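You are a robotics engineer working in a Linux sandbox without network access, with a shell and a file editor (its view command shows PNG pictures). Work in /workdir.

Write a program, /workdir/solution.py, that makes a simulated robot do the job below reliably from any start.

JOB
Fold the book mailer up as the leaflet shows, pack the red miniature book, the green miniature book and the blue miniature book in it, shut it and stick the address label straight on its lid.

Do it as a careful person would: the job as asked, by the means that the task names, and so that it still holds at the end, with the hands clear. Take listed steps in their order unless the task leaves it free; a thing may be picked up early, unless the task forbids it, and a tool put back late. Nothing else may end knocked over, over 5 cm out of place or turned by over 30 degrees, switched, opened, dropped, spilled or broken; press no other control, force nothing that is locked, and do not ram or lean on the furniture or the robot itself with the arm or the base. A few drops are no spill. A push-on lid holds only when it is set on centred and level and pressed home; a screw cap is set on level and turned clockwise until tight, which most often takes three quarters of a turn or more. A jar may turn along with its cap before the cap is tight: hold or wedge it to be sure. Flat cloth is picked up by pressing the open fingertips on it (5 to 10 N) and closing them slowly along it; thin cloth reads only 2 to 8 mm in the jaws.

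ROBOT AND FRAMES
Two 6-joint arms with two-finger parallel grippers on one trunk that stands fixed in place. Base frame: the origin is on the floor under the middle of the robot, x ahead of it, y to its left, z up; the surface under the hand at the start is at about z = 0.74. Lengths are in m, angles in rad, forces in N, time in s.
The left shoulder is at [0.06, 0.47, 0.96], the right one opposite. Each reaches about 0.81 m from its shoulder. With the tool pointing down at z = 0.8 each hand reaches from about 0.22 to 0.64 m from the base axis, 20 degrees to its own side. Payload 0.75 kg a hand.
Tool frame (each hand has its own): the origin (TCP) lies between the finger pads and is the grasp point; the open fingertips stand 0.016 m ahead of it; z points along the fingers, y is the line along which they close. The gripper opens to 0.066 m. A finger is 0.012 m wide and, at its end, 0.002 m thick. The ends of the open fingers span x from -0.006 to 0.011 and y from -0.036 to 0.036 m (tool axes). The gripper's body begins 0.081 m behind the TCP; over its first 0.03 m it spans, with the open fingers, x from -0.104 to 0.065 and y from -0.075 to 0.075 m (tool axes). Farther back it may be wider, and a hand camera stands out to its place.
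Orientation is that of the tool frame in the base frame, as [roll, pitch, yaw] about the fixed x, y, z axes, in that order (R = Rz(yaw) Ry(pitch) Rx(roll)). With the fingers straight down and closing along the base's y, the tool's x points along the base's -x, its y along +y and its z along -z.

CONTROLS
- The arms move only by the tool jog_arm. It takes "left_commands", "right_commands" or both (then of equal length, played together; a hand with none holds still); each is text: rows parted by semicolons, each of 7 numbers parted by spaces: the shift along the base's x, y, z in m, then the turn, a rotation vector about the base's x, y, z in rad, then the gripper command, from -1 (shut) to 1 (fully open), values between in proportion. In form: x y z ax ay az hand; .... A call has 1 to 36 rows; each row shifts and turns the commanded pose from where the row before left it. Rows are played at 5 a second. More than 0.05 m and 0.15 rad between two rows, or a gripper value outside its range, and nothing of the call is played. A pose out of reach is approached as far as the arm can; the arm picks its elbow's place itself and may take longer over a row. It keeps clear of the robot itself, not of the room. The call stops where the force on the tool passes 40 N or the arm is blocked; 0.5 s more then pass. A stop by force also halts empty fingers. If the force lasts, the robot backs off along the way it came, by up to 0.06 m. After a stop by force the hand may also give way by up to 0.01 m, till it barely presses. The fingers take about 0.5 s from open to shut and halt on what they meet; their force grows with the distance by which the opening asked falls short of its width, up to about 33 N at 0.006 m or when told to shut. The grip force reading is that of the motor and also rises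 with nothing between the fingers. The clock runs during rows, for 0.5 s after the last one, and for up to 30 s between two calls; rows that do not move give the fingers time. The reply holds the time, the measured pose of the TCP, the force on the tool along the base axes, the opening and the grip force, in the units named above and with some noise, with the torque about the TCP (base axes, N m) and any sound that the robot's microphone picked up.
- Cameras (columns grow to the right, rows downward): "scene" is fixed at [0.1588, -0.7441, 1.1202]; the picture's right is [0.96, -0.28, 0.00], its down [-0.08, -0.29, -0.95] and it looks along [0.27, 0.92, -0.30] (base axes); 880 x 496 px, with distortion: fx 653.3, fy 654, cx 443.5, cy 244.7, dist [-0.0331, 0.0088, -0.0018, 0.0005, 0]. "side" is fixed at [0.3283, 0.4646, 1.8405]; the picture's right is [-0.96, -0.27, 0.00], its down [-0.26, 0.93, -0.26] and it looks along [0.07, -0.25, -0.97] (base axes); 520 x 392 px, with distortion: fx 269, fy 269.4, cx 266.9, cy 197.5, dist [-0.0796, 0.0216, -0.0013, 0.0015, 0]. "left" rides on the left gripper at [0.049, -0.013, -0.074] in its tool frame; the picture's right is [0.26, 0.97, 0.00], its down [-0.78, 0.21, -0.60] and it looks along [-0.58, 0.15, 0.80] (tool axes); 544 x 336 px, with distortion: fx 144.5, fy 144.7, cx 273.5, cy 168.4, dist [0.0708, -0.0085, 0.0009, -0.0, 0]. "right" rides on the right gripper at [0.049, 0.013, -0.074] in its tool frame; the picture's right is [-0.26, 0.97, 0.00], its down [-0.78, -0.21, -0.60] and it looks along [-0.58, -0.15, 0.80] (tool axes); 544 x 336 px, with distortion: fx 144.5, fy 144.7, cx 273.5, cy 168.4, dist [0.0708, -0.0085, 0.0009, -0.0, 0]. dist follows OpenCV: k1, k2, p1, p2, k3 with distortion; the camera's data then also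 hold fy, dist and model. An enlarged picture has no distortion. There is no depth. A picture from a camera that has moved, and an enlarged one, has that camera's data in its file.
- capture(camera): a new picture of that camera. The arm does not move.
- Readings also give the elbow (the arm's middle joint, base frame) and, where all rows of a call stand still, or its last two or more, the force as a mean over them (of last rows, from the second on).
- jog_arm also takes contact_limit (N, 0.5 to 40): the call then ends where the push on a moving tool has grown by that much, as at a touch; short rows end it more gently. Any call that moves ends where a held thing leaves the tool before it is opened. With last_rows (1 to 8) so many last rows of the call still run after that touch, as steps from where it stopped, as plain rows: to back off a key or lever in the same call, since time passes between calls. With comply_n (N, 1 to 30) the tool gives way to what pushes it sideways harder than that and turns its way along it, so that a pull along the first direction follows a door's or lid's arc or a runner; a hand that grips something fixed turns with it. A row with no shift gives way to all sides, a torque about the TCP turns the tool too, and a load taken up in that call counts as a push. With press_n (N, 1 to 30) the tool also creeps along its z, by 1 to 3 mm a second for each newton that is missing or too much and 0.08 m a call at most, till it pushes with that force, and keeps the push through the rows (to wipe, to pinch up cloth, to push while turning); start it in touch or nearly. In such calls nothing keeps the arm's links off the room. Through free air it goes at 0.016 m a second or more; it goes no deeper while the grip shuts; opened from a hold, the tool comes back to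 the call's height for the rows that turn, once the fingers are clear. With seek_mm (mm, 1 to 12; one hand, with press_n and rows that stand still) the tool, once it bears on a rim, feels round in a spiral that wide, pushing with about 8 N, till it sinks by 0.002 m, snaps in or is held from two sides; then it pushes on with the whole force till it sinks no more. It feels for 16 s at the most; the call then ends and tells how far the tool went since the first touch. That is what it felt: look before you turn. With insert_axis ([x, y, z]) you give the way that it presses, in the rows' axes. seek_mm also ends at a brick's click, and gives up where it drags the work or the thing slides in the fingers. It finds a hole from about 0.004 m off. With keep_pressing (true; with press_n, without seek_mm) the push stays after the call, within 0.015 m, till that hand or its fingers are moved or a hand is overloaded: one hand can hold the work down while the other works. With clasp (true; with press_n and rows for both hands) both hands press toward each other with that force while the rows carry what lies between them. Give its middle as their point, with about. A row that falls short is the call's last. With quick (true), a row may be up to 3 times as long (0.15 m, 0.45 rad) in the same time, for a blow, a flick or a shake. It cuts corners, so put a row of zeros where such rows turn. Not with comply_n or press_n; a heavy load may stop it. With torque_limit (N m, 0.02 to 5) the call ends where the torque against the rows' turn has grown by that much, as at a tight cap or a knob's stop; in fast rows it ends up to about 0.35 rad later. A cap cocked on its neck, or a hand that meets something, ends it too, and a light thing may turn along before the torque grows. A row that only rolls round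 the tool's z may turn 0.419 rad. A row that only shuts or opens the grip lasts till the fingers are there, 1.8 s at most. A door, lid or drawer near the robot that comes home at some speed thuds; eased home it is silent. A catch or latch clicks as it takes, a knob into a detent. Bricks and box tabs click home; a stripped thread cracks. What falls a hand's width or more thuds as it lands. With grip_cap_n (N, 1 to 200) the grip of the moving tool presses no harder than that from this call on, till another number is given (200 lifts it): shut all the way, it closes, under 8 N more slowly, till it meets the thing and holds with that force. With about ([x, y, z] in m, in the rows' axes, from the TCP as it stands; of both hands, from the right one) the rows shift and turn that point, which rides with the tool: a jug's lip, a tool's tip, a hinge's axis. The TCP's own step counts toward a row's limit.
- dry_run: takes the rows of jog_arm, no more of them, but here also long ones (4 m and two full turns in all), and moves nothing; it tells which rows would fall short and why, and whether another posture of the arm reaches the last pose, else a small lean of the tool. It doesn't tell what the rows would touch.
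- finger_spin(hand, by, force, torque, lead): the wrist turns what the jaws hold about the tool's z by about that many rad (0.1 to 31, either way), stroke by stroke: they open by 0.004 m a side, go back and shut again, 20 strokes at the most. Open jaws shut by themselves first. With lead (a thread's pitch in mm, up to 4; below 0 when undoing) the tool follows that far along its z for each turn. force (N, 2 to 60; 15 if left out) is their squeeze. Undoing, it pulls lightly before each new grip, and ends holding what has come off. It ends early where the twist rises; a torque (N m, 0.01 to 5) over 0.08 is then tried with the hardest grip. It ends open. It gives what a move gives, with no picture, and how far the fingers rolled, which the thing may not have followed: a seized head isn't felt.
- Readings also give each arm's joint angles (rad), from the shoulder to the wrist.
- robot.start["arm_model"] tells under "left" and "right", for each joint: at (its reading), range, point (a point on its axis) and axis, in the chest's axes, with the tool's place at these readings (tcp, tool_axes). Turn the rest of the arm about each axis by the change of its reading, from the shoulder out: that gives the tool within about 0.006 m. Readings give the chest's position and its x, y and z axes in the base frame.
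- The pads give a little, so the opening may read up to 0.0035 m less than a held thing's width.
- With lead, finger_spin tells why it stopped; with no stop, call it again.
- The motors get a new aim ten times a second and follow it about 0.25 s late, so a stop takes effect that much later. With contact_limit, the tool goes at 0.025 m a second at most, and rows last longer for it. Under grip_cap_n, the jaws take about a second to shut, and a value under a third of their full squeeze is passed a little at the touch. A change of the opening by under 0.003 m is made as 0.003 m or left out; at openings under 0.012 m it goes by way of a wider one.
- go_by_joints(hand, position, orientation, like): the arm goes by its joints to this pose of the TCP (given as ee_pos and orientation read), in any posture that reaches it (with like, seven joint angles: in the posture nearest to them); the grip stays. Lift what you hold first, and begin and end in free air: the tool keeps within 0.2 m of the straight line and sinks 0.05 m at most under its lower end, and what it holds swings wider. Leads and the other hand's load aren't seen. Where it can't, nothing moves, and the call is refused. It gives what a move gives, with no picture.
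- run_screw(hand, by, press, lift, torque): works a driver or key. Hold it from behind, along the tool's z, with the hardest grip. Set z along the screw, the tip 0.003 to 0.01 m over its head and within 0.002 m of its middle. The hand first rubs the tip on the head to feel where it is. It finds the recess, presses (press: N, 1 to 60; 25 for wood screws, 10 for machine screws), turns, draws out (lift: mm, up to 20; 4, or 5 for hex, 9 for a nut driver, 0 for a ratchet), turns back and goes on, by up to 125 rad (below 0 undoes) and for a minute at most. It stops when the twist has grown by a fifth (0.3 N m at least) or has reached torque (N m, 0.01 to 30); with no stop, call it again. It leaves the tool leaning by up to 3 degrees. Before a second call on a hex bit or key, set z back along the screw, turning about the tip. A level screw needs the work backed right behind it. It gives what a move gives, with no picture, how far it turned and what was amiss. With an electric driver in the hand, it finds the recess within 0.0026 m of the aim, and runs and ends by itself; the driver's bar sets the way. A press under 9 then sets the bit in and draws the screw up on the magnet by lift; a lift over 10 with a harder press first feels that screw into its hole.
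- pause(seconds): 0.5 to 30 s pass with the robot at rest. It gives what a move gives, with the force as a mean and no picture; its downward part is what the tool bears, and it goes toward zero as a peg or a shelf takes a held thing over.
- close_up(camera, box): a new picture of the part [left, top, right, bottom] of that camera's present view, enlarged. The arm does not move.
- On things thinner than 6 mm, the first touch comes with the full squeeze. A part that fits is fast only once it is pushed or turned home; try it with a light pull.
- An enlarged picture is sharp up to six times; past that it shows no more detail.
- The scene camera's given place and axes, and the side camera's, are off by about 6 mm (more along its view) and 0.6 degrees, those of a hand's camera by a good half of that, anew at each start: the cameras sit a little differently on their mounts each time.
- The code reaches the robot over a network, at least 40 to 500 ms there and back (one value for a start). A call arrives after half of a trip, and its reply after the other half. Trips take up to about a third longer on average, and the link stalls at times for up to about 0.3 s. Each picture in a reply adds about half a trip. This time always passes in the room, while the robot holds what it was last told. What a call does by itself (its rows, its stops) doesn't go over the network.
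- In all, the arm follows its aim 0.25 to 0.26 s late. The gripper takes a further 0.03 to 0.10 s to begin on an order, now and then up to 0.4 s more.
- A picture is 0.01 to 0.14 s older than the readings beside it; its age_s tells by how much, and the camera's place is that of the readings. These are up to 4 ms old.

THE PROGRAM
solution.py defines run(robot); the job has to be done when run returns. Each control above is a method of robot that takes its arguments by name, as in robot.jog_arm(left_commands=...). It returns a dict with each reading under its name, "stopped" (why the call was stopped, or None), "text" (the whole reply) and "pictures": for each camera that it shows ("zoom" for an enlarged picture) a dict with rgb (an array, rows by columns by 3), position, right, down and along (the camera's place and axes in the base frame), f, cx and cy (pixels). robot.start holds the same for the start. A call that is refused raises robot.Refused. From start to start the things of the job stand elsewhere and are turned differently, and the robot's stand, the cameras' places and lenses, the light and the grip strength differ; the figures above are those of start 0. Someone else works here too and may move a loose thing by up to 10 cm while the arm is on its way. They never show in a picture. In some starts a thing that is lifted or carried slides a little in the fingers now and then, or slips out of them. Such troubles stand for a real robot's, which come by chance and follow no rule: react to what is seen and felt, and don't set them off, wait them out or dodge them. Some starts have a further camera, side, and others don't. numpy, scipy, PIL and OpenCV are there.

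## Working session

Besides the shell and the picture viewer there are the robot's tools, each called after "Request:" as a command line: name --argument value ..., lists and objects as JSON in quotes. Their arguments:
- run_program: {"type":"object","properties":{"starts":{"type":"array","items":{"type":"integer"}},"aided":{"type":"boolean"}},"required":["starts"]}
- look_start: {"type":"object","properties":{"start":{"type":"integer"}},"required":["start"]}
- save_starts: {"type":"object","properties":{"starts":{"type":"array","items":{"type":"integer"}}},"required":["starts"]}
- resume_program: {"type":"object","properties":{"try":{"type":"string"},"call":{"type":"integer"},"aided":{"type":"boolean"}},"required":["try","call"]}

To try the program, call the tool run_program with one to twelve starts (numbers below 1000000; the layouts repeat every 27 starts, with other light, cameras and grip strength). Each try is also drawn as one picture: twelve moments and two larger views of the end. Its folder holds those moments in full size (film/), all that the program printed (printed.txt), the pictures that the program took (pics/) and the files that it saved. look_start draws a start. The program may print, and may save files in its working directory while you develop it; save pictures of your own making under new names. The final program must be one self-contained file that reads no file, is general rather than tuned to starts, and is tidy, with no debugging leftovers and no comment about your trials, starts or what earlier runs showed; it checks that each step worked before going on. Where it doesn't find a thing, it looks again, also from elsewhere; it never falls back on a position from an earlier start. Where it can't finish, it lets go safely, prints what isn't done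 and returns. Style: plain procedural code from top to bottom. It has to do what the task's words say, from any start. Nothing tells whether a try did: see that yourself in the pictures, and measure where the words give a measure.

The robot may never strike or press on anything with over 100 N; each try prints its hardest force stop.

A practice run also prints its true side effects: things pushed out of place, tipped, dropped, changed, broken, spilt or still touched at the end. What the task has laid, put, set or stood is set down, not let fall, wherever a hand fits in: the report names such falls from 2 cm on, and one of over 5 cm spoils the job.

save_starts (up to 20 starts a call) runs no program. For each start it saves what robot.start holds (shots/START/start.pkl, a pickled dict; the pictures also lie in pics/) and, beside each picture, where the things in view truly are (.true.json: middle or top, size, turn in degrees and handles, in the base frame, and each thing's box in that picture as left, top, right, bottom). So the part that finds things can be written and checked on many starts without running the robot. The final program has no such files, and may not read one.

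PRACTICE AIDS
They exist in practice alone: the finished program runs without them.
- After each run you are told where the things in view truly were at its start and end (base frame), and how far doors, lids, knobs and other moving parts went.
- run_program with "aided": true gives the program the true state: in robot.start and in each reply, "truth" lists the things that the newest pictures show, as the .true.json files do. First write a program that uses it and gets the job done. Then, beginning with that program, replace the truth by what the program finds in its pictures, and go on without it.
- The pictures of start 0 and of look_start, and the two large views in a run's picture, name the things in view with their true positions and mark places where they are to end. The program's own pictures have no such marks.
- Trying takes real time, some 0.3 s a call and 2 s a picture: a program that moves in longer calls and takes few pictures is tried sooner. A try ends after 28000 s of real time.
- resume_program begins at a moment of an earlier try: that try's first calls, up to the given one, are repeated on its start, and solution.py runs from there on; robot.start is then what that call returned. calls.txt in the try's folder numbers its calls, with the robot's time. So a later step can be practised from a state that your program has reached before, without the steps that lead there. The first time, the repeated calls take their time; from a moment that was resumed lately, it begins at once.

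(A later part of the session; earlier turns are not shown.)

```bash
cd /workdir && cat dev/c_see.py dev/d_cal.py
```

```text
# ---------------------------------------------------------------- the mailer's shape

HALF = 1.5 * MM


def make_panels():
    """The die-cut's panels, flat: u to the right, v toward the lid, in the card's middle plane."""
    panels = {}

    def add(name, parent, pivot, axis, outline):
        panels[name] = dict(parent=parent, pivot=np.array([*pivot, 0]) * MM, axis=np.array(axis, float),
                            outline=np.array(outline, float) * MM)

    def mirrored(half):
        return half + [(-u, v) for u, v in half[::-1]]

    notch = [(10.8 * np.cos(a), -114.3 + 11 * np.sin(a)) for a in np.radians([0, 30, 60, 88])]
    corner = [(64.3 + 23 * np.sin(a), 248 + 23 * np.cos(a)) for a in np.radians([0, 22.5, 45, 67.5, 90])]
    add('base', None, (0, 51.5), (-1, 0, 0), mirrored([(103.2, 51.5), (103.2, -51.5)]))
    add('front', 'base', (0, -51.5), (-1, 0, 0), mirrored([(100.2, -51.5), (100.2, -114.3)] + notch))
    add('back', 'base', (0, 51.5), (1, 0, 0), mirrored([(100.2, 114.6), (100.2, 51.5)]))
    add('lid', 'back', (0, 114.6), (1, 0, 0), mirrored([(92.3, 214.3), (92.3, 114.6)]))
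    add('tuck', 'lid', (0, 214.3), (1, 0, 0), mirrored(corner + [(87.3, 214.3)]))
    ear = [(100, 112.6), (122.8, 111), (147.3, 96.7), (147.3, 59.3), (143.4, 55), (100, 54.2)]
    for side, s in SIDE.items():
        for name, parent, outline in [
                ('back ear', 'back', ear),
                ('front ear', 'front', [(u, -v) for u, v in ear[::-1]]),
                ('outer', 'base', [(103.2, 51.5), (110, 52.9), (166.4, 52.9), (166.4, -52.9), (110, -52.9), (103.2, -51.5)]),
                ('top', side + ' outer', [(166.4, 48.7), (173.1, 48.7), (173.1, -48.7), (166.4, -48.7)]),
                ('inner', side + ' top', [(173.1, 48.6), (234.2, 45.7), (234.2, -45.7), (173.1, -48.6)]),
                ('wing', 'lid', [(92.1, 207.8), (146, 188.8), (146, 160), (138.4, 148), (128.5, 135), (118.6, 126.3),
                                 (110.2, 121.4), (100.2, 118.2), (92.1, 117.4)])]:
            add(side + ' ' + name, parent, (s * outline[0][0], 0), (0, -s, 0), [(s * u, v) for u, v in outline][::s])
    return panels


PANELS = make_panels()


def panel_frames(folds):
    """For each panel, the rotation and shift that take its flat points to where the folds put them."""
    frames = {}
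    for name, panel in PANELS.items():
        R, t = frames.get(panel['parent'], (np.eye(3), np.zeros(3)))
        r = turn(panel['axis'] * np.radians(folds.get(name, 0.0)))
        frames[name] = (R @ r, t + R @ (panel['pivot'] - r @ panel['pivot']))
    return frames


def flat_outline():
    """Points along the flat blank's upper outer edge, with their outward normals."""
    points, normals = [], []
    shapes = [(p['outline'] / MM).astype('f4') for p in PANELS.values()]
    for shape in shapes:
        for a, b in zip(shape, np.roll(shape, -1, 0)):
            n = max(1, int(np.linalg.norm(b - a) / 3))
            out = unit([a[1] - b[1], b[0] - a[0]])
            for f in (np.arange(n) + 0.5) / n:
                x = a + f * (b - a)
                if all(cv2.pointPolygonTest(other, tuple(x + 4 * out), False) < 0 for other in shapes):
                    points.append([*x * MM, HALF])
                    normals.append([*out, 0])
    return np.array(points), np.array(normals)


OUTLINE = flat_outline()

# ---------------------------------------------------------------- cameras


def pixels(pic, c):
    """Pixels of points given in the camera's axes."""
    x = c[..., :2] / np.maximum(c[..., 2:], 1e-3)
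    if 'dist' in pic:
        k1, k2, p1, p2, _ = pic['dist']
        a, b = x[..., 0], x[..., 1]
        r2 = np.minimum(a * a + b * b, 5)
        k = 1 + k1 * r2 + k2 * r2 * r2
        x = np.stack([a * k + 2 * p1 * a * b + p2 * (r2 + 2 * a * a), b * k + p1 * (r2 + 2 * b * b) + 2 * p2 * a * b], -1)
    return x * [pic['f'], pic.get('fy', pic['f'])] + [pic['cx'], pic['cy']]


def given_pose(pic):
    U, _, V = np.linalg.svd(np.array([pic['right'], pic['down'], pic['along']]).T)
    return np.array(pic['position'], float), U @ V


def camera_pose(pic, cal=None):
    """Where the camera truly was, by the calibration."""
    name = pic['camera']
    cal = S['cal'][name] if cal is None else cal
    if name not in HANDS:
        p, R = given_pose(pic)
        return p + cal[:3], turn(cal[3:]) @ R
    p, R = true_pose(name, pic['q'], cal)
    offset, axes = S['mount'][name]
    return p + R @ (offset + cal[12:15]), R @ turn(cal[15:18]) @ axes


def start_cameras(start):
    S['mount'] = {}
    for name, pic in start['pictures'].items():
        pic['camera'] = name
        if name in HANDS:
            p, R = given_pose(pic)
            P, Q = S['read'][name]
            S['mount'][name] = (Q.T @ (p - P), Q.T @ R)
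            pic['q'] = S['q'][name]
        else:
            S['cal'][name] = np.zeros(6)


def look(name, box=None):
    if box is None:
        pic = S['robot'].capture(camera=name)['pictures'][name]
    else:
        pic = S['robot'].close_up(camera=name, box=[int(x) for x in box])['pictures']['zoom']
    pic['camera'] = name
    if name in HANDS:
        p, R = given_pose(pic)
        offset, axes = S['mount'][name]
        q = solve(name, p - R @ axes.T @ offset, R @ axes.T, S['q'][name])
        pic['q'] = S['q'][name] if q is None else q
    return pic


def sample(image, xy, outside=0.0):
    return map_coordinates(image, [xy[..., 1], xy[..., 0]], order=1, mode='constant', cval=outside)


def from_above(pic, image, x, y, z, outside=0.0):
    """The image's values at the level points (x, y, z)."""
    p, R = camera_pose(pic)
    c = (np.stack([x, y, np.full_like(x, z)], -1) - p) @ R
    return np.where(c[..., 2] > 0.35 * np.linalg.norm(c, axis=-1), sample(image, pixels(pic, c), outside), outside)

# ---------------------------------------------------------------- finding the flat blank


def blank_guess(pics):
    """Place and turn of the flat blank, by matching its silhouette on the table."""
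    cell = 4 * MM
    x, y = np.meshgrid(np.arange(-0.1, 0.85, cell), np.arange(-0.55, 0.65, cell))
    total = np.zeros(x.shape, 'f4')
    for pic in pics:
        rgb = cv2.GaussianBlur(pic['rgb'].astype('f4'), (0, 0), 1)
        warm = (rgb[..., 0] - rgb[..., 1]) / (rgb[..., 0] + rgb[..., 1] + 20)
        score = np.clip((warm - 0.035) / 0.04, -1, 1) * np.clip((rgb.max(2) - 35) / 30, 0, 1)
        total += from_above(pic, score, x, y, TABLE + 2 * HALF)
    best = (-np.inf, None)
    size = 75
    for yaw in np.radians(np.arange(-180, 180, 3)):
        shape = np.zeros((2 * size + 1, 2 * size + 1), 'u1')
        for panel in PANELS.values():
            corners = panel['outline'] @ about_z(yaw)[:2, :2].T / cell + size
            cv2.fillPoly(shape, [np.round(corners * 16).astype('i4')], 1, shift=4)
        template = 2.0 * shape - cv2.dilate(shape, np.ones((13, 13)))
        _, value, _, at = cv2.minMaxLoc(cv2.matchTemplate(total, template.astype('f4'), cv2.TM_CCORR))
        if value > best[0]:
            best = (value, np.array([x[0, at[0] + size], y[at[1] + size, 0], yaw]))
    return best[1]


def box_frame(place=None):
    x, y, yaw = S['box'] if place is None else place
    return np.array([x, y, TABLE + HALF]), about_z(yaw)


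def fit_blank(pic, p, R, reach):
    """The camera's pose over the flat blank from its outline: pose, information matrix, points used."""
    rgb = cv2.GaussianBlur(pic['rgb'].astype('f4'), (0, 0), 0.7)
    card = rgb[..., 0] - 0.4 * (rgb[..., 1] + rgb[..., 2])
    dark = cv2.dilate(cv2.erode((rgb.max(2) < 38).astype('u1'), np.ones((5, 5))), np.ones((9, 9))).astype('f4')
    points, normals = OUTLINE
    rows = np.arange(len(points))
    if reach > 0:
        warm = np.clip((rgb[..., 0] - rgb[..., 1]) / (rgb[..., 0] + rgb[..., 1] + 20) / 0.04 - 0.9, -1, 1) * (1 - dark)
        warm = cv2.GaussianBlur(warm, (0, 0), pic['f'] / 100)
        pairs = np.stack([points - 8 * MM * normals, points + 8 * MM * normals])[:, ::3] - p
        grid = np.radians(np.arange(-reach, reach + 0.1, 1.5))
        swings = Rotation.from_rotvec(np.stack(np.meshgrid(grid, grid, grid), -1).reshape(-1, 3)).as_matrix()
        c = pairs[:, None] @ (swings @ R)
        values = sample(warm, pixels(pic, c)) * (c[..., 2] > 0.02)
        R = swings[(values[0] - values[1]).sum(1).argmax()] @ R
    moved = np.zeros(6)
    prior = np.diag([1 / 0.01 ** 2] * 3 + [1 / 0.03 ** 2] * 3)
    for span in (12, 10, 8, 7, 5, 4, 3, 3):
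        c = (points - p) @ R
        x = pixels(pic, c)
        along = unit(pixels(pic, c + cross(normals, UP) @ R * MM) - x + 1e-9)
        across = along[:, ::-1] * [-1, 1]
        across *= np.sign(((pixels(pic, c + normals @ R * MM) - x) * across).sum(1))[:, None]
        steps = np.arange(-span - 1, span + 1.1, 0.5)
        line = x[:, None] + steps[None, :, None] * across[:, None]
        profile = sample(card, line, np.nan)
        drop = np.nan_to_num(profile[:, :-2] - profile[:, 2:]) * (1 - sample(dark, line[:, 1:-1], 1))
        i = drop[:, 1:-1].argmax(1) + 1
        a, b, d = drop[rows, i - 1], drop[rows, i], drop[rows, i + 1]
        miss = steps[i + 1] + 0.5 * np.clip(0.5 * (a - d) / (a - 2 * b + d - 1e-6), -1, 1)
        good = (b > 6) & (c[:, 2] > 0.02) & (c[:, 2] > 0.4 * np.linalg.norm(c, axis=1))
        J = np.stack([((pixels(pic, (points - p - e[:3]) @ (turn(e[3:]) @ R)) - x) * across).sum(1) / 1e-5
                      for e in np.eye(6) * 1e-5], 1)
        step = np.zeros(6)
        for scale in (1, 0.7, 0.5, 0.35, 0.25, 0.2, 0.2):
            w = good / (1 + ((miss - J @ step) / (span * scale)) ** 2) ** 2
            step = np.linalg.solve((J.T * w) @ J + prior * span / 3, (J.T * w) @ miss - prior @ moved * span / 3)
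        moved += step
        p, R = p + step[:3], turn(step[3:]) @ R
    return dict(pic=pic, p=p, R=R, info=(J.T * w) @ J, used=int((w > 0.3).sum()), seen=int(good.sum()))


def sight_blank(pic, place, reach):
    """Fit the flat blank in a picture, starting from its supposed place."""
    o, B = box_frame(place)
    p, R = camera_pose(pic)
    return fit_blank(pic, B.T @ (p - o), B.T @ R, reach)


ARM_SPREAD = np.r_[np.radians([0.6, 0.5, 0.6, 2.5, 2.0, 2.0]), [4 * MM] * 3, np.radians([0.25, 0.25, 0.4]),
                   [4 * MM] * 3, np.radians([0.3] * 3)]
FIXED_SPREAD = np.r_[[8 * MM] * 3, np.radians([0.6] * 3)]


def calibrate(sights):
    """Adjust the arms', the cameras' and the blank's places to all sights; returns each sight's misfit."""
    names = list(S['cal'])
    spread = np.concatenate([ARM_SPREAD if n in HANDS else FIXED_SPREAD for n in names])
    cuts = np.cumsum([len(S['cal'][n]) for n in names])[:-1]
    floor = np.diag([0.4 * MM] * 3 + [np.radians(0.08)] * 3) ** 2
    weights = [np.linalg.cholesky(np.linalg.inv(np.linalg.inv(s['info'] + np.eye(6)) + floor)).T for s in sights]

    def misfits(x):
        cal = dict(zip(names, np.split(x[3:] * spread, cuts)))
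        o, B = box_frame(x[:3] * 0.01)
        out = []
        for sight, weight in zip(sights, weights):
            p, R = camera_pose(sight['pic'], cal[sight['pic']['camera']])
            out.append(weight @ np.r_[sight['p'] - B.T @ (p - o), turn_of(sight['R'] @ R.T @ B)])
        return np.array(out)

    def residuals(x):
        m = misfits(x)
        size = np.linalg.norm(m, axis=1, keepdims=True) + 1e-9
        return np.r_[(m * np.sqrt(np.log1p((size / 5) ** 2)) * 5 / size).ravel(), x[3:]]

    x = np.r_[S['box'] / 0.01, np.concatenate([S['cal'][n] for n in names]) / spread]
    x = least_squares(lambda x: np.r_[misfits(x).ravel(), x[3:]], x, method='lm', xtol=1e-4, max_nfev=400).x
    if np.linalg.norm(misfits(x), axis=1).max() > 5:
        x = least_squares(residuals, x, method='lm', xtol=1e-4, max_nfev=1500).x
    S['box'] = x[:3] * 0.01
    S['cal'].update(zip(names, np.split(x[3:] * spread, cuts)))
    return np.linalg.norm(misfits(x), axis=1)


def go(targets, exact=False):
    """Move one hand or both through free air to (place, axes[, opening])."""
    stopped = play({hand: swing_to(hand, *target) for hand, target in targets.items()})
    if exact and not stopped:
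        settle(list(targets))
    return stopped


def mirror(hand, u, v, z, azimuth, lean, roll):
    """A tool pose given for the right hand in base axes, mirrored for the left."""
    s = SIDE[hand]
    return np.array([u, v * s, z]), pointing(azimuth * s, lean, roll * s)


def survey(robot):
    """Find the blank and calibrate the arms and cameras on it."""
    start_arms(robot)
    start_cameras(robot.start)
    pics = robot.start['pictures']
    S['box'] = blank_guess([pic for name, pic in pics.items() if name != 'left'])
    sights = [sight_blank(pics['right'], S['box'], 7.5)]
    for hand in ('left', 'right'):
        jump(hand, posture(hand, *mirror(hand, 0.33, -0.22, 0.96, 40, 5, 0)))
    sights += [sight_blank(look(name), S['box'], 7.5) for name in pics]
    print([(s['used'], s['seen']) for s in sights], calibrate(sights).round(1))
    for view in [(0.30, -0.15, 0.88, 90, 30, 0), (0.42, -0.16, 0.86, 120, 25, 60), (0.44, -0.14, 0.88, 80, 5, -70),
                 (0.33, -0.12, 0.87, 0, 25, -50), (0.30, -0.16, 0.85, 50, 0, 10)]:
        go({hand: mirror(hand, view[0], view[1] + SIDE[hand] * np.clip(S['box'][1], -0.04, 0.04), *view[2:]) for hand in HANDS})
        sights += [sight_blank(look(hand), S['box'], 3) for hand in HANDS]
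        m = calibrate(sights)
    print([(s['used'], s['seen']) for s in sights], m.round(1))
    S['sights'] = sights



def own_side(hand):
    """The mailer's origin on the table and its axes, mirrored so that u points to this hand's side."""
    o, B = box_frame()
    return o - HALF * UP, B * [SIDE[hand], 1, 1]


def pose(hand, point, axes, gap=0.0, finger=0, push=(0, 0, 0)):
    """Tool pose with the fingertips (or one of them) at a point (u, v, height in mm) on the hand's own side."""
    o, B = own_side(hand)
    R = B @ axes
    return (o + B @ np.array(point, float) * MM - R @ (TIP + [0, finger * gap * MM / 2, 0]), R * [1, SIDE[hand], 1],
            gap * MM, B @ np.array(push, float))


def tip_of(hand, target, finger=0):
    o, B = own_side(hand)
    return B.T @ (target[0] + target[1] @ (TIP + [0, SIDE[hand] * finger * target[2] / 2, 0]) - o) / MM


def tip(hand, finger=0):
    """Where the fingertips (or one of them) are: u, v and height in mm, on the hand's own side."""
    return tip_of(hand, (*true_pose(hand, S['q'][hand]), S['grip'][hand]), finger)


def lower_finger(axes):
    return -np.sign(axes[2, 1])


def swung(name, angle, point):
    """Where a point (u, v, height in mm) of the flat blank gets to as one crease folds, and the turn."""
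    panel = PANELS[name]
    r, pivot = turn(panel['axis'] * np.radians(angle)), (panel['pivot'] + HALF * UP) / MM
    return pivot + r @ (np.array(point, float) - pivot), r


def facing(along, closing):
    """Tool axes with the fingers along one direction and closing as nearly as possible along another."""
    z = unit(along)
    x = unit(cross(np.asarray(closing, float), z))
    return np.array([x, cross(z, x), z]).T
```

```bash
cd /workdir && cat dev/e_fold.py dev/f_side.py dev/z_dev.py; cat exp/e21.py; cat build.py
```

```text
# ---------------------------------------------------------------- working on the mailer


def move(hand, *poses, **pace):
    return play({hand: glide(hand, poses, **pace)})


def withdraw(hand, by, speed=0.12):
    """Draw the fingers back along themselves by so many mm."""
    p, R = true_pose(hand, S['aim'][hand])
    return move(hand, (p - by * MM * R[:, 2], R, S['grip'][hand], FREE), speed=speed)


def hold(hand, u, v, axes, force=18, brace=(0, 0), gap=0):
    """Press the mailer onto the table with the fingertips."""
    move(hand, pose(hand, (u, v, 6), axes, gap), pose(hand, (u, v, 3.5), axes, gap, push=(0, 0, -3)), speed=0.06)
    while move(hand, pose(hand, (u, v, 3.5), axes, gap, push=(*brace, -force))) and force > 10:
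        force -= 5
    print('    hold', S['reply'][hand + '_wrist_force'])


def follow(hand, path, start, end, finger=0, speed=0.05, within=1.0, stray=None):
    """Lead a fingertip along path(angle) until it has truly come to the end; False if it strays off the path."""
    goal = tip_of(hand, path(end), finger)
    tangent = tip_of(hand, path(end + 0.5), finger) - tip_of(hand, path(end - 0.5), finger)
    aim = end
    for _ in range(5):
        steps = np.linspace(start, aim, 2 + int(abs(aim - start) / 6))[1:]
        if move(hand, *[path(a) for a in steps], speed=speed):
            return False
        miss = goal - tip(hand, finger)
        lag = miss @ tangent / (tangent @ tangent)
        if stray is not None and miss @ stray < -1:
            return False
        if lag < within:
            return True
        start, aim = aim, min(aim + 1.3 * lag, end + 35)
    return lag < 3 * within


def scoop(hand, name, point, axes, angle, force):
    """Raise a flat panel by friction: one fingertip on the table presses on its edge, then rises with it."""
    inward, finger, point = cross(PANELS[name]['axis'], UP), lower_finger(axes), np.array([*point, 0.0])

    def path(a, push=force, out=0.0, down=0.0):
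        x, r = swung(name, a, point - out * inward)
        return pose(hand, x, axes, 36, finger, push * r @ inward - down * UP)

    move(hand, pose(hand, point - 4 * inward + 3 * UP, axes, 36, finger), path(0, 0, 3, 2), path(0, 3, 0, 3),
         path(0, force, 0, 2), speed=0.02)
    return follow(hand, path, 0, angle, finger, speed=0.02, stray=inward / 7), path


def unload(*hands, rise=18):
    """Take the push off the fingertips, then lift them straight up."""
    rows = {}
    for hand in hands:
        p, R = true_pose(hand, S['aim'][hand])
        p = np.r_[true_pose(hand, S['q'][hand])[0][:2], p[2]]
        gap = S['grip'][hand]
        rows[hand] = glide(hand, [(p, R, gap, FREE), (p + 4 * MM * UP, R, gap, FREE), (p + rise * MM * UP, R, gap, FREE)], 0.1)
    play(rows)


def slide(target, u=135):
    """Slide the open mailer over the table with a fingertip on either side flap."""
    start, axes = S['box'].copy(), pointing(160, 15)

    def fingers(part, height, force):
        S['box'] = start + part * (target - start)
        return {hand: pose(hand, (u, 0, height), axes, push=(0, 0, -force)) for hand in HANDS}

    def together(*stages, speed=0.04):
        play({hand: glide(hand, [stage[hand] for stage in stages], speed) for hand in HANDS})

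    go({hand: t[:3] for hand, t in fingers(0, 20, 0).items()}, True)
    together(fingers(0, 5, 0), fingers(0, 3.5, 6))
    far = np.linalg.norm(target[:2] - start[:2]) + u * MM * abs(target[2] - start[2])
    together(*[fingers(f, 3.5, 6) for f in np.linspace(0, 1 + 6 * MM / max(far, 0.02), 2 + int(far / 0.007))[1:]])
    S['box'] = target.copy()
    unload(*HANDS, rise=30)


def raise_back(hand):
    """Get a finger under the lid by its wing and swing lid and back wall up."""
    holder = OTHER[hand]
    on_lid, on_base = pointing(140, 20, 20), pointing(130, 22, -40)
    upright, flat = pointing(172, 14, 90), pointing(180, 55, 90)
    finger = lower_finger(upright)
    go({holder: pose(holder, (75, 170, 20), on_lid)[:3], hand: pose(hand, (153, 174, 12), upright, 36, finger)[:3]}, True)
    hold(holder, 75, 170, on_lid, brace=(-3, 0))
    cheat(hand, tag='held')
    ok, path = scoop(hand, 'right wing', (146, 174), upright, 23, 9)
    move(hand, path(12, 4), path(8, 0, 8), speed=0.03)
    unload(holder)

    def under(u, height):
        return pose(hand, (u, 180, height), flat, 66, finger)

    go({hand: under(154, 12)[:3], holder: pose(holder, (20, -10, 20), on_base)[:3]}, True)
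    hold(holder, 20, -10, on_base)
    cheat(hand, tag='held')
    move(hand, under(151, 4), under(148, 2), under(136, 2), speed=0.02)
    move(hand, under(86, 3))

    def arc(a, u=86):
        x, r = swung('back', a, (u, 180, 0))
        return pose(hand, x, facing(pointing(180, 55 + 15 * min(1, a / 45))[:, 2], -finger * r[:, 2]), 66, finger)

    assume(back=70)
    move(hand, *[arc(a) for a in np.linspace(5, 92, 12)], speed=0.08)
    cheat(tag='up')
    assume(back=50)
    move(hand, arc(75), arc(60), arc(45), speed=0.08)
    withdraw(hand, 75)
    unload(holder, rise=40)


def raise_front(hand):
    """Tip the base up by pressing the back wall down, set it down with a finger under the front wall, and crease that."""
    holder, on_base, axes = OTHER[hand], pointing(188, 28, 85), pointing(94, 39, -90)
    back = S['folds']['back']

    def on_back(a):
        return pose(holder, swung('back', a, (65, 92, 4))[0], on_base)

    def at(v, height, u=30):
        return pose(hand, (u, v, height), axes, 66, 1)

    def arc(a):
        return at(*swung('front', a, (0, -102, 0))[0][1:])

    go({holder: on_back(back + 35)[:3], hand: at(-116, 80)[:3]}, True)
    move(holder, *[on_back(a) for a in np.linspace(back + 5, back - 19, 4)], speed=0.06)
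    move(hand, at(-112, 35), at(-100, 10), at(-92, 4), speed=0.08)
    move(holder, on_back(back + 5), pose(holder, (55, 12, 50), on_base), pose(holder, (55, 0, 30), on_base), speed=0.08)
    hold(holder, 55, 0, on_base)
    cheat(hand, tag='held')
    follow(hand, arc, 30, 100, 1, speed=0.06, within=5)
    cheat(tag='up')
    move(hand, arc(80), arc(60), arc(48), speed=0.08)
    unload(holder, rise=10)
    hold(holder, 55, 33, on_base)
    cheat(hand, tag='held')
    assume(front=145)
    follow(hand, arc, 50, 148, 1, speed=0.06)
    cheat(hand, tag='over')
    assume(front=78)
    move(hand, *[arc(a) for a in (120, 100, 80, 60)], at(-115, 80), speed=0.1)


def crease_back(hand):
    """Take the lid between the fingers and fold the back wall well past upright."""
    holder, on_flap = OTHER[hand], pointing(180, 8, 170)

    def fork(a, u=78, wider=0):
        x = swung('back', a, (u, 145, max(0, u - 92) * 0.12 - wider / 2))[0]
        r = swung('back', min(a, 142), x)[1]
        return pose(hand, x, facing(pointing(180, np.interp(a, [90, 140], [54, 38]))[:, 2], r[:, 2]),
                    np.interp(a, [110, 140], [14, 22]) + wider, -1)

    back = S['folds']['back']
    go({holder: pose(holder, (150, -70, 110), pointing(140, 20, 0), 60)[:3]})
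    go({holder: pose(holder, (195, 0, 90), on_flap, 60)[:3]})
    hold(holder, 195, 0, on_flap, gap=60)
    unload(hand, rise=90)
    go({hand: pose(hand, (170, 40, 110), pointing(180, 40, 90), 50)[:3]})
    go({hand: fork(back + 8, 165, 36)[:3]}, True)
    cheat(hand, tag='held')
    back = S['folds']['back']
    move(hand, fork(back, 155, 36), fork(back, 78, 36), fork(back), speed=0.08)
    assume(back=140)
    follow(hand, fork, back, 152, -1, speed=0.08)
    cheat(hand, tag='over')
    assume(back=72)
    move(hand, *[fork(a) for a in np.linspace(135, 78, 8)], fork(76, 78, 26), fork(76, 165, 26), speed=0.1)
    cheat(tag='back')


def on_front(hand, height=34, force=0, gap=0, v=-51.5):
    """The pose that pinches the front wall."""
    return pose(hand, (62, v, height), facing(pointing(180, 25)[:, 2], (0, 1, 0)), gap, push=(0, 0, -force))


def steady_front(hand):
    """Pinch the front wall upright and press the mailer onto the table with it."""
    top = swung('front', S['folds']['front'], (0, -114, 0))[0][1]
    go({hand: on_front(hand, 85, 0, 44, top)[:3]}, True)
    move(hand, on_front(hand, 55, 0, 44, top), on_front(hand, gap=44), speed=0.08)
    move(hand, *[on_front(hand, gap=gap) for gap in (25, 8, 0, 0, 0)])
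    move(hand, on_front(hand, force=10))


def carry(hand, target):
    """Draw the mailer to another place by its pinched front wall."""
    start, poses = S['box'].copy(), []
    for part in np.linspace(0, 1, 6):
        S['box'] = start + part * (target - start)
        poses.append(on_front(hand, 37))
    move(hand, *poses, on_front(hand), on_front(hand, force=10), speed=0.08)


def limit_grip(hand, force):
    play({hand: [(S['aim'][hand], S['grip'][hand], S['push'][hand])]}, grip_cap_n=force)


def let_go(hand, gap=36, by=60):
    """Take the push off, open the fingers and draw them back."""
    p, R = true_pose(hand, S['aim'][hand])
    move(hand, (p, R, S['grip'][hand], FREE), *[(p, R, gap * MM, FREE)] * 3)
    withdraw(hand, by)


def blend(x, marks, leans):
    """Tool axes between those given as (azimuth, lean, roll) at the marks."""
    return pointing(*[np.interp(x, marks, column) for column in np.transpose(leans)])


def fold_ear(hand, wall):
    """Sweep an ear round with one finger, then pinch it flat on its wall with the other."""
    way = 1 if wall == 'back' else -1
    hinge = swung('back', S['folds'][wall], (0, 86, 0))[0][1]

    def inner_finger(u, out, gap, height=35):
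        lean = np.interp(u, [90, 138], [60 if wall == 'back' else 56, 48])
        return pose(hand, (u, way * out, height), facing(pointing(180, lean)[:, 2], (0, -1, 0)), gap, way)

    def sweep(a):
        return inner_finger(104 + 34 * np.cos(np.radians(a)), hinge - 34 * np.sin(np.radians(a)), np.interp(a, [0, 80], [30, 66]))

    go({hand: inner_finger(168, hinge + 35, 30, 70)[:3]}, True)
    move(hand, inner_finger(138, hinge + 33, 30), *[sweep(a) for a in range(0, 121, 15)], speed=0.08)
    move(hand, inner_finger(86, 25, 36), *[inner_finger(86, min(49.5, 54 - gap), gap) for gap in (20, 10, 0, 0, 0)], speed=0.06)
    move(hand, *[inner_finger(88, 52.5 - gap, gap) for gap in (20, 40, 56, 56)], speed=0.06)
    withdraw(hand, 85)


def on_inner(raised, bend, d):
    """Place (u, height) on the outside of the inner wall, d mm from its crease."""
    R, t = panel_frames({'right outer': raised, 'right top': min(bend, 90), 'right inner': max(0, bend - 90)})['right inner']
    return (R @ [173.1 + d, 0, -2] + t / MM + 1.5 * UP)[[0, 2]]


def raise_flap(hand):
    """Tip the mailer up to get a finger under a side flap, stand that up and break its upper crease."""
    holder, outer = OTHER[hand], lower_finger(pointing(180, 30, 90))

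    def at(u, height, lean=30):
        return pose(hand, (u, -28, height), pointing(180, lean, 90), 66, outer)

    go({hand: at(248, 90)[:3]})
    move(holder, on_front(holder), on_front(holder, 60, v=-48.5), speed=0.06)
    move(hand, at(246, 10), at(240, 5), at(226, 5), speed=0.08)
    move(holder, on_front(holder), on_front(holder, force=10), speed=0.06)
    move(hand, *[at(*on_inner(a, 0, np.interp(a, [10, 40], [48, 36]))) for a in range(10, 91, 10)],
         *[at(*on_inner(90, b, 36), 30 + b / 5) for b in (20, 40, 60, 75)], speed=0.08)
    move(hand, at(*on_inner(90, 40, 40), 33), at(140, 112), at(175, 125), speed=0.1)


def astride(hand, height, gap, force=0):
    """The pose that takes a side wall between the fingers."""
    return pose(hand, (100, -22, height), pointing(180, 0.5, -90), gap, push=(0, 0, -force))


def roll_flap(hand):
    """Roll the inner wall down over the ears with one finger while the other backs the outer wall."""
    inner = -lower_finger(pointing(180, 10, -90))

    def at(u, height, lean, gap):
        return pose(hand, (u, -22, height), pointing(180, lean, -90 + np.interp(u, [70, 190], [0, 15]) * (height > 70)), gap, inner)

    def rolled(bend, d):
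        lean = np.interp(bend, [60, 120, 150, 180], [20, 18, 10, 1])
        u, height = on_inner(90, bend, d)
        return at(u, height, lean, max(13, (np.interp(bend, [80, 120], [116, 105]) - u) / np.cos(np.radians(lean))))

    go({hand: at(185, 140, 8, 10)[:3]})
    move(hand, at(185, 88, 8, 10), at(140, 88, 10, 20), rolled(35, 20), speed=0.08)
    move(hand, *[rolled(*x) for x in [(60, 16), (85, 15), (108, 15), (120, 18), (135, 22), (150, 26), (160, 29), (170, 32)]], speed=0.03)
    cheat(tag='170')
    limit_grip(hand, 8)
    move(hand, *[astride(hand, 32, 0)] * 5)
    cheat(tag='pinched'); print('    ', S['reply'][hand + '_finger_gap'], S['reply'][hand + '_finger_force'], tip(hand))


def seat_tab(hand):
    """Stroke down the lightly pinched side wall, which draws its inner wall down until the tab clicks."""
    move(hand, astride(hand, 32, 0, 6), astride(hand, 12, 0, 6), speed=0.02)
    cheat(tag='dragged'); print('    ', tip(hand))


def steady_back(hand):
    """Pinch the back wall upright, reaching in over its ear."""
    def at(u, v, height, lean, gap):
        return pose(hand, (u, v, height), facing(pointing(180, lean)[:, 2], (0, -1, 0)), gap)

    v = swung('back', S['folds']['back'], (0, 110, 0))[0][1] + 3
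    way_in = [at(154, v, 76, 38, 56), at(112, v, 62, 47, 56), at(86, v, 38, 58, 56)]
    go({hand: pose(hand, (170, 0, 120), pointing(180, 30, 0), 56)[:3]})
    go({hand: way_in[0][:3]}, True)
    move(hand, *way_in[1:], speed=0.08)
    move(hand, *[at(86, np.interp(gap, [8, 50], [51.5, v]), 38, 58, gap) for gap in (35, 20, 8, 0, 0, 0)])
    return [at(86, 51.5, 38, 58, 56)] * 3 + way_in[1::-1]

import pickle, base64, time, zlib
np.set_printoptions(precision=1, suppress=True, linewidth=200)
NCALL = [0]
class Counted:
    def __init__(self, robot): self.r = robot; self.start = robot.start; self.Refused = robot.Refused
    def __getattr__(self, name):
        f = getattr(self.r, name)
        def call(**kw):
            NCALL[0] += 1
            out = f(**kw)
            if out.get('truth'): S['truth'] = out['truth']
            t = [l for l in out['text'].split('\n') if 'sound' in l or 'click' in l or 'heard' in l]
            if t: print('   SOUND', NCALL[0], t)
            return out
        return call
def checkpoint(name):
    d = {k: v for k, v in S.items() if k not in ('robot', 'sights', 'reply', 'truth')}
    d['ncall'] = NCALL[0]
    pickle.dump(d, open('ck_%s.pkl' % name, 'wb')); print('CK', name, 'call', NCALL[0], 't', S['reply']['clock'])
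def begin(robot):
    robot = Counted(robot)
    if STATE:
        S.update(pickle.loads(zlib.decompress(base64.b64decode(STATE)))); S['robot'] = robot; NCALL[0] = S['ncall']
        S['reply'] = robot.start; S.setdefault('push', {h: FREE for h in HANDS})
    return robot
SHORT = {'front wall': 'F', 'back wall': 'B', 'lid': 'L', 'right front ear': 'RFe', 'right back ear': 'RBe', 'left front ear': 'LFe', 'left back ear': 'LBe',
         'right outer wall': 'Ro', 'right wall top': 'Rt', 'right inner wall': 'Ri', 'left outer wall': 'Lo', 'left wall top': 'Lt', 'left inner wall': 'Li', 'right lid wing': 'Rw', 'left lid wing': 'Lw'}
def truth():
    o = []
    for t in S.get('truth', []):
        if 'now' in t and abs(t['now']) > 0.15: o.append('%s=%.1f' % (SHORT.get(t['name'][12:], t['name'][12:]), t['now']))
        if t['name'] == 'book mailer': o.append('box %s %d t%d' % (','.join('%d' % round(x * 1000) for x in t['centre']), t['yaw'], t['tilt']))
    return ' '.join(sorted(o))
def zoom_at(name, x, size=0.12):
    o, B = box_frame(); pic = S['pic0'][name]
    if name in HANDS: pic = dict(pic, q=S['q'][name])
    p, R = camera_pose(pic); c = (o + B @ (np.array(x) * MM) - p) @ R; m = pixels(pic, c); w = size * pic['f'] / c[2]; h = w * pic['size'][0] / pic['size'][1]
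    w = min(w, pic['size'][1] / 2 - 1); h = min(h, pic['size'][0] / 2 - 1)
    m = np.clip(m, [w, h], [pic['size'][1] - w, pic['size'][0] - h])
    return look(name, [m[0] - w, m[1] - h, m[0] + w, m[1] + h])
def keep_pics(start):
    S['pic0'] = {n: dict({k: v for k, v in p.items() if k != 'rgb'}, size=p['rgb'].shape) for n, p in start['pictures'].items()}
def rep(tag, h, f=0, pic=None):
    if pic: zoom_at(*pic)
    B = box_frame()[1]
    print(tag, tip(h, f), 'F', -B.T @ S['reply'][h + '_wrist_force'], 'felt', B.T @ felt(h), truth() if pic else '')
def angles(x, size=0.1, cam='side'):
    zoom_at(cam, x, size)
    return {SHORT.get(t['name'][12:], t['name'][12:]): t['now'] for t in S.get('truth', []) if 'now' in t}
def dry(targets):
    cmds = {}
    for h, poses in targets.items():
        p0, R0 = S['command'][h]; rows = []; q = S['aim'][h]
        for t in poses:
            q = posture(h, t[0], t[1]); p, R = chain(h, q)[:2]
            rows.append(' '.join('%.5f' % x for x in [*(p - p0), *turn_of(R @ R0.T), 2 * t[2] / OPEN - 1])); p0, R0 = p, R
        cmds[h + '_commands'] = ';'.join(rows)
    return S['robot'].dry_run(**cmds)
MOCK = False

LOCAL={'front':(0,-82.9),'back':(0,83.1),'lid':(0,164.5),'base':(0,0)}
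for _n,_s in SIDE.items(): LOCAL.update({_n+' outer':(135*_s,0),_n+' top':(169.8*_s,0),_n+' inner':(203.9*_s,0),_n+' wing':(115.4*_s,164.3),_n+' front ear':(122.5*_s,-81.6),_n+' back ear':(122.5*_s,81.6)})
def pname(t): return t['name'][12:].replace(' wall top',' top').replace(' wall','').replace('lid wing','wing').replace(' flap','') or 'base'
LOCAL['tuck']=(0,242)
def true_state():
    T=[t for t in S.get('truth',[]) if t['name'].startswith('book mailer') and 'centre' in t and pname(t) in LOCAL]
    f=dict(S['folds']); f.update({pname(t):t['now'] for t in T if 'now' in t})
    if len(T)<3: return S['box'],f
    seen=[pname(t) for t in T]
    free=['base']+[k for k in PANELS if k!='base' and (abs(f.get(k,0)-93)<0.05 or k not in seen and any(PANELS[n]['parent']==k for n in seen))]
    def res(x):
        F=panel_frames({**f,**dict(zip(free,x[3:]))}); o,B=box_frame(x[:3])
        return np.r_[np.concatenate([o+B@(F[pname(t)][0]@np.r_[LOCAL[pname(t)],0]*MM+F[pname(t)][1])-t['centre'] for t in T]),[(a-f.get(k,0))*1e-5 for k,a in zip(free,x[3:])]]
    r=least_squares(res,np.r_[S['box'],[f.get(k,0) for k in free]]); f.update(zip(free,r.x[3:]))
    if abs(f['base'])<1: f['base']=0
    if np.abs(r.fun).max()>.003: print('   misfit',np.abs(r.fun).max()*1000)
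    return r.x[:3],f
def short(f): return ' '.join('%s=%.0f'%('tilt' if k=='base' else ''.join(w[0] for w in k.split()).upper(),v) for k,v in sorted(f.items()) if abs(v)>1.5)
def cheat(*cams,tag=''):
    if MOCK: return
    got={}; S['truth']=[]
    for c in ('side',)+cams:
        pic=zoom_at(c,(0,30,40),0.3) if c=='side' else look(c)
        got.update({t['name']:t for t in S['truth']}); S['truth']=list(got.values())
        if c!='side': SHOTS.append((pic,len(SHOTS)))
    S['box'],S['folds']=true_state()
    for k,(pic,i) in enumerate(SHOTS):
        if not isinstance(i,tuple): SHOTS[k]=(pic,(S['box'],S['folds']))
    if SHOTS: pickle.dump(SHOTS,open('shots.pkl','wb'))
    print(' ',tag,short(S['folds']),'|',(S['box']*[1000,1000,57.296]),*[box_frame()[1].T@felt(h) for h in cams if h in HANDS])
SHOTS=[]
def assume(**f):
    S['folds'].update({k.replace('_',' '):v for k,v in f.items()})
def run(robot):
    robot=begin(robot)
    raise_flap('left'); cheat(tag='raised'); checkpoint('raised')
    roll_flap('left'); checkpoint('rolled')
    let_go('right'); out=steady_back('right'); cheat(tag='back')
    seat_tab('left'); checkpoint('seated')
    move('right',*out,speed=.08); limit_grip('left',200); let_go('left',36,80); cheat(tag='free'); checkpoint('left')
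import sys,glob,base64,zlib,re
# build.py exp.py [checkpoint.pkl]
parts=[open(f).read() for f in sorted(glob.glob('dev/[a-y]_*.py'))]
st=''
if len(sys.argv)>2:
    import pickle
    st=base64.b64encode(zlib.compress(open(sys.argv[2],'rb').read())).decode(); print('resume call',pickle.load(open(sys.argv[2],'rb'))['ncall'])
src=''.join(parts)+open('dev/z_dev.py').read()+'\nSTATE=%r\n'%st+open(sys.argv[1]).read()
compile(src,'solution.py','exec'); open('solution.py','w').write(src)
```

Request:
resume_program --try "runs/047_start15" --call 134 --aided true

```text
start 15: the program ran to its end; ended at 321 s after 31 calls; force stops 0; side effects: none; picture: runs/052_start15/film.png
truly, at the start (base frame, m): book mailer middle [0.338, 0.037, 0.741], turned -91.0 degrees; miniature book middle [0.586, 0.341, 0.76], turned 4.0 degrees; book mailer inside top [0.342, 0.036, 0.743], turned -91.0 degrees; miniature book middle [0.572, 0.448, 0.76], turned 7.0 degrees; miniature book middle [0.559, 0.555, 0.76], turned 10.0 degrees; address label middle [0.358, -0.263, 0.815], turned -94.0 degrees; book mailer back wall middle [0.422, 0.036, 0.741], turned to -0.0 degrees (shut 90.0, open 0.0); book mailer right outer wall middle [0.337, -0.098, 0.741], turned to -0.0 degrees (shut 90.0, open 0.0); book mailer front wall middle [0.256, 0.037, 0.741], turned to 0.0 degrees (shut 90.0, open 0.0); book mailer right back ear middle [0.419, -0.087, 0.741], turned to 0.0 degrees (shut 90.0, open 0.0); book mailer right front ear middle [0.256, -0.085, 0.741], turned to -0.0 degrees (shut 90.0, open 0.0); book mailer right wall top middle [0.337, -0.133, 0.741], turned to -0.0 degrees (shut 90.0, open 0.0); book mailer lid middle [0.503, 0.035, 0.741], turned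 to -0.0 degrees (shut 90.0, open 0.0); book mailer right inner wall middle [0.336, -0.167, 0.741], turned to -0.0 degrees (shut 90.0, open 0.0); book mailer right lid wing middle [0.502, -0.08, 0.741], turned to 0.0 degrees (shut 90.0, open 0.0); book mailer left outer wall middle [0.34, 0.172, 0.741], turned to -0.0 degrees (shut 90.0, open 0.0)
truly, at the end (base frame, m): book mailer middle [0.377, 0.041, 0.741], turned -88.0 degrees; miniature book middle [0.586, 0.341, 0.76], turned 4.0 degrees; book mailer inside top [0.381, 0.041, 0.743], turned -88.0 degrees; miniature book middle [0.572, 0.448, 0.76], turned 7.0 degrees; miniature book middle [0.559, 0.555, 0.76], turned 10.0 degrees; address label middle [0.358, -0.263, 0.815], turned -94.0 degrees; book mailer right lid wing middle [0.444, -0.071, 0.854], turned to -9.6 degrees (shut 90.0, open 0.0); book mailer left wall top middle [0.373, 0.141, 0.805], turned to 77.7 degrees (shut 90.0, open 0.0); book mailer left front ear middle [0.34, 0.14, 0.774], turned to 89.4 degrees (shut 90.0, open 0.0); book mailer left lid wing middle [0.43, 0.159, 0.854], turned to 0.9 degrees (shut 90.0, open 0.0); book mailer left inner wall middle [0.373, 0.138, 0.775], turned to 101.5 degrees (shut 90.0, open 0.0); book mailer left outer wall middle [0.373, 0.145, 0.773], turned to 89.6 degrees (shut 90.0, open 0.0); book mailer right back ear middle [0.44, -0.078, 0.771], turned to -13.4 degrees (shut 90.0, open 0.0); book mailer left back ear middle [0.404, 0.143, 0.773], turned to 89.4 degrees (shut 90.0, open 0.0); book mailer lid middle [0.435, 0.044, 0.854], turned to 1.3 degrees (shut 90.0, open 0.0); book mailer right wall top middle [0.383, -0.128, 0.742], turned to 0.1 degrees (shut 90.0, open 0.0)
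truly, parts that move: book mailer back wall turns from 90 (shut) to 0 (open) degrees: -0 at the start, -0 to 85.8 on the way, 85.8 at the end; book mailer right outer wall turns from 90 (shut) to 0 (open) degrees: -0 at the start, -0 to 0.5 on the way, 0.1 at the end; book mailer front wall turns from 90 (shut) to 0 (open) degrees: 0 at the start, 0 to 90.4 on the way, 83 at the end; book mailer right back ear turns from 90 (shut) to 0 (open) degrees: 0 at the start, -13.5 to 0 on the way, -13.4 at the end; book mailer right front ear turns from 90 (shut) to 0 (open) degrees: -0 at the start, -13.3 to -0 on the way, -13.3 at the end; book mailer right wall top turns from 90 (shut) to 0 (open) degrees: -0 at the start, -0 to 0.1 on the way, 0.1 at the end; book mailer lid turns from 90 (shut) to 0 (open) degrees: -0 at the start, -2.1 to 2.2 on the way, 1.3 at the end; book mailer right inner wall turns from 90 (shut) to 0 (open) degrees: -0 at the start, -0 to -0 on the way, -0 at the end
  raised B=80 F=90 LBE=101 LFE=101 LO=45 LT=30 RBE=-14 RFE=-13 RW=-17 | [371.5  43.6 -90.8]
CK raised call 141 t 265.9
  170 B=81 F=90 LBE=93 LFE=95 LI=92 LO=90 LT=75 L=-2 RBE=-14 RFE=-13 RW=-17 | [371.7  43.7 -90.8]
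stopped: stopped in row 1 (left hand): the held thing left the tool; the commanded pose is now the measured one
  pinched B=79 F=90 LBE=91 LFE=92 LI=97 LO=90 LT=74 L=3 RBE=-14 RFE=-13 RW=-17 | [371.1  43.8 -90.5]
     0.0134 6.5 [ 98.3 -16.2  36.8]
CK rolled call 148 t 282.2
  back B=84 F=83 LBE=90 LFE=90 LI=112 LO=90 LT=67 L=2 RBE=-13 RFE=-13 | [375.9  41.1 -88.2]
  dragged B=86 F=83 LBE=89 LFE=89 LI=102 LO=90 LT=79 L=2 RBE=-13 RFE=-13 RW=-3 | [377.   40.9 -87.7]
     [100.7 -16.2  18. ]
CK seated call 160 t 311.2
  free B=86 F=83 LBE=89 LFE=89 LI=102 LO=90 LT=78 RBE=-13 RFE=-13 RW=-10 | [376.9  41.4 -87.8]
CK left call 165 t 319.9
```

```bash
cd /workdir && cat runs/052_start15/printed.txt; tail -32 runs/052_start15/calls.txt | cut -c1-220; ls runs/052_start15 runs/052_start15/pics | head -60; cat runs/049_start15/printed.txt; cat runs/050_start15/printed.txt
```

```text
  raised B=80 F=90 LBE=101 LFE=101 LO=45 LT=30 RBE=-14 RFE=-13 RW=-17 | [371.5  43.6 -90.8]
CK raised call 141 t 265.9
  170 B=81 F=90 LBE=93 LFE=95 LI=92 LO=90 LT=75 L=-2 RBE=-14 RFE=-13 RW=-17 | [371.7  43.7 -90.8]
stopped: stopped in row 1 (left hand): the held thing left the tool; the commanded pose is now the measured one
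  pinched B=79 F=90 LBE=91 LFE=92 LI=97 LO=90 LT=74 L=3 RBE=-14 RFE=-13 RW=-17 | [371.1  43.8 -90.5]
     0.0134 6.5 [ 98.3 -16.2  36.8]
CK rolled call 148 t 282.2
  back B=84 F=83 LBE=90 LFE=90 LI=112 LO=90 LT=67 L=2 RBE=-13 RFE=-13 | [375.9  41.1 -88.2]
  dragged B=86 F=83 LBE=89 LFE=89 LI=102 LO=90 LT=79 L=2 RBE=-13 RFE=-13 RW=-3 | [377.   40.9 -87.7]
     [100.7 -16.2  18. ]
CK seated call 160 t 311.2
  free B=86 F=83 LBE=89 LFE=89 LI=102 LO=90 LT=78 RBE=-13 RFE=-13 RW=-10 | [376.9  41.4 -87.8]
CK left call 165 t 319.9
134 247.7 s close_up
135 251.9 s jog_arm
136 253.8 s jog_arm
137 256.0 s jog_arm
138 257.9 s jog_arm
139 263.2 s jog_arm
140 265.9 s jog_arm
141 266.3 s close_up
142 272.6 s jog_arm
143 275.4 s jog_arm
144 278.5 s jog_arm
145 278.8 s close_up
146 280.4 s jog_arm
147 282.2 s jog_arm
148 282.6 s close_up
149 284.9 s jog_arm
150 286.3 s jog_arm
151 292.8 s jog_arm
152 294.9 s jog_arm
153 296.6 s jog_arm
154 297.9 s jog_arm
155 299.2 s jog_arm
156 301.2 s jog_arm
157 308.1 s jog_arm
158 308.4 s close_up
159 311.2 s jog_arm
160 311.5 s close_up
161 314.9 s jog_arm
162 316.4 s jog_arm
163 318.3 s jog_arm
164 319.9 s jog_arm
165 320.3 s close_up
runs/052_start15:
calls.txt
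ck_left.pkl
ck_raised.pkl
ck_rolled.pkl
ck_seated.pkl
film
film.png
pics
printed.txt
solution.py

runs/052_start15/pics:
173_zoom.json
173_zoom.png
181_zoom.json
181_zoom.png
186_zoom.json
186_zoom.png
189_zoom.json
189_zoom.png
200_zoom.json
200_zoom.png
203_zoom.json
203_zoom.png
208_zoom.json
208_zoom.png
  regrip B=80 F=91 LBE=90 LFE=90 LI=111 LO=90 LT=69 L=3 RBE=-14 RFE=-13 RW=-17 | [425.9  35.8 -96.3]
       [100.5 -24.1  28.3] 0.009 9.4 [-2.6 -3.2  4.6]
   misfit 9.196776147738174
  back B=89 tilt=7 F=95 LBE=90 LFE=90 LI=110 LO=90 LT=70 L=16 RBE=-7 RFE=-13 RW=-18 | [422.9  34.3 -96.1]
       [101.2 -19.4  34.6] 0.009 9.0 [-2.9 -3.8  1.5]
CK both call 168 t 311.0
   misfit 7.553256507766726
  a B=90 tilt=3 F=96 LBE=90 LFE=90 LI=102 LO=90 LT=78 L=7 RBE=-7 RFE=-13 RW=-18 | [419.7  35.7 -95.9]
       [100.5 -21.8  24.9] 0.0094 9.8 [  2.3   3.  -10.2]
   SOUND 171 ['heard: click']
   misfit 7.563421729303799
  b B=90 tilt=3 F=95 LBE=90 LFE=90 LI=100 LO=90 LT=80 L=7 RBE=-7 RFE=-13 RW=-18 | [419.7  35.6 -95.9]
       [ 99.9 -21.1  14.3] 0.0091 9.1 [  3.1   3.5 -15.3]
   misfit 7.562270665807835
  c B=90 tilt=3 F=95 LBE=90 LFE=90 LI=100 LO=90 LT=80 L=7 RBE=-7 RFE=-13 RW=-18 | [419.7  35.5 -95.9]
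       [100.2 -20.9  13.3] 0.0084 22.9 [  2.4   2.5 -13.6]
CK pressed call 174 t 318.1
   misfit 7.470855588918246
  right off B=91 F=90 LBE=90 LFE=90 LI=100 LO=90 LT=81 L=3 RBE=-7 RFE=-13 RO=6 RW=-18 | [420.9  35.8 -96.2]
  free B=91 F=90 LBE=90 LFE=90 LI=100 LO=90 LT=80 RBE=-7 RFE=-13 RW=-18 | [421.1  36.5 -96.1]
  free B=91 F=90 LBE=90 LFE=90 LI=100 LO=90 LT=80 RBE=-7 RFE=-13 RW=-18 | [421.   36.5 -96.1] [0.1 1.  2.3]
CK left call 183 t 329.3
```

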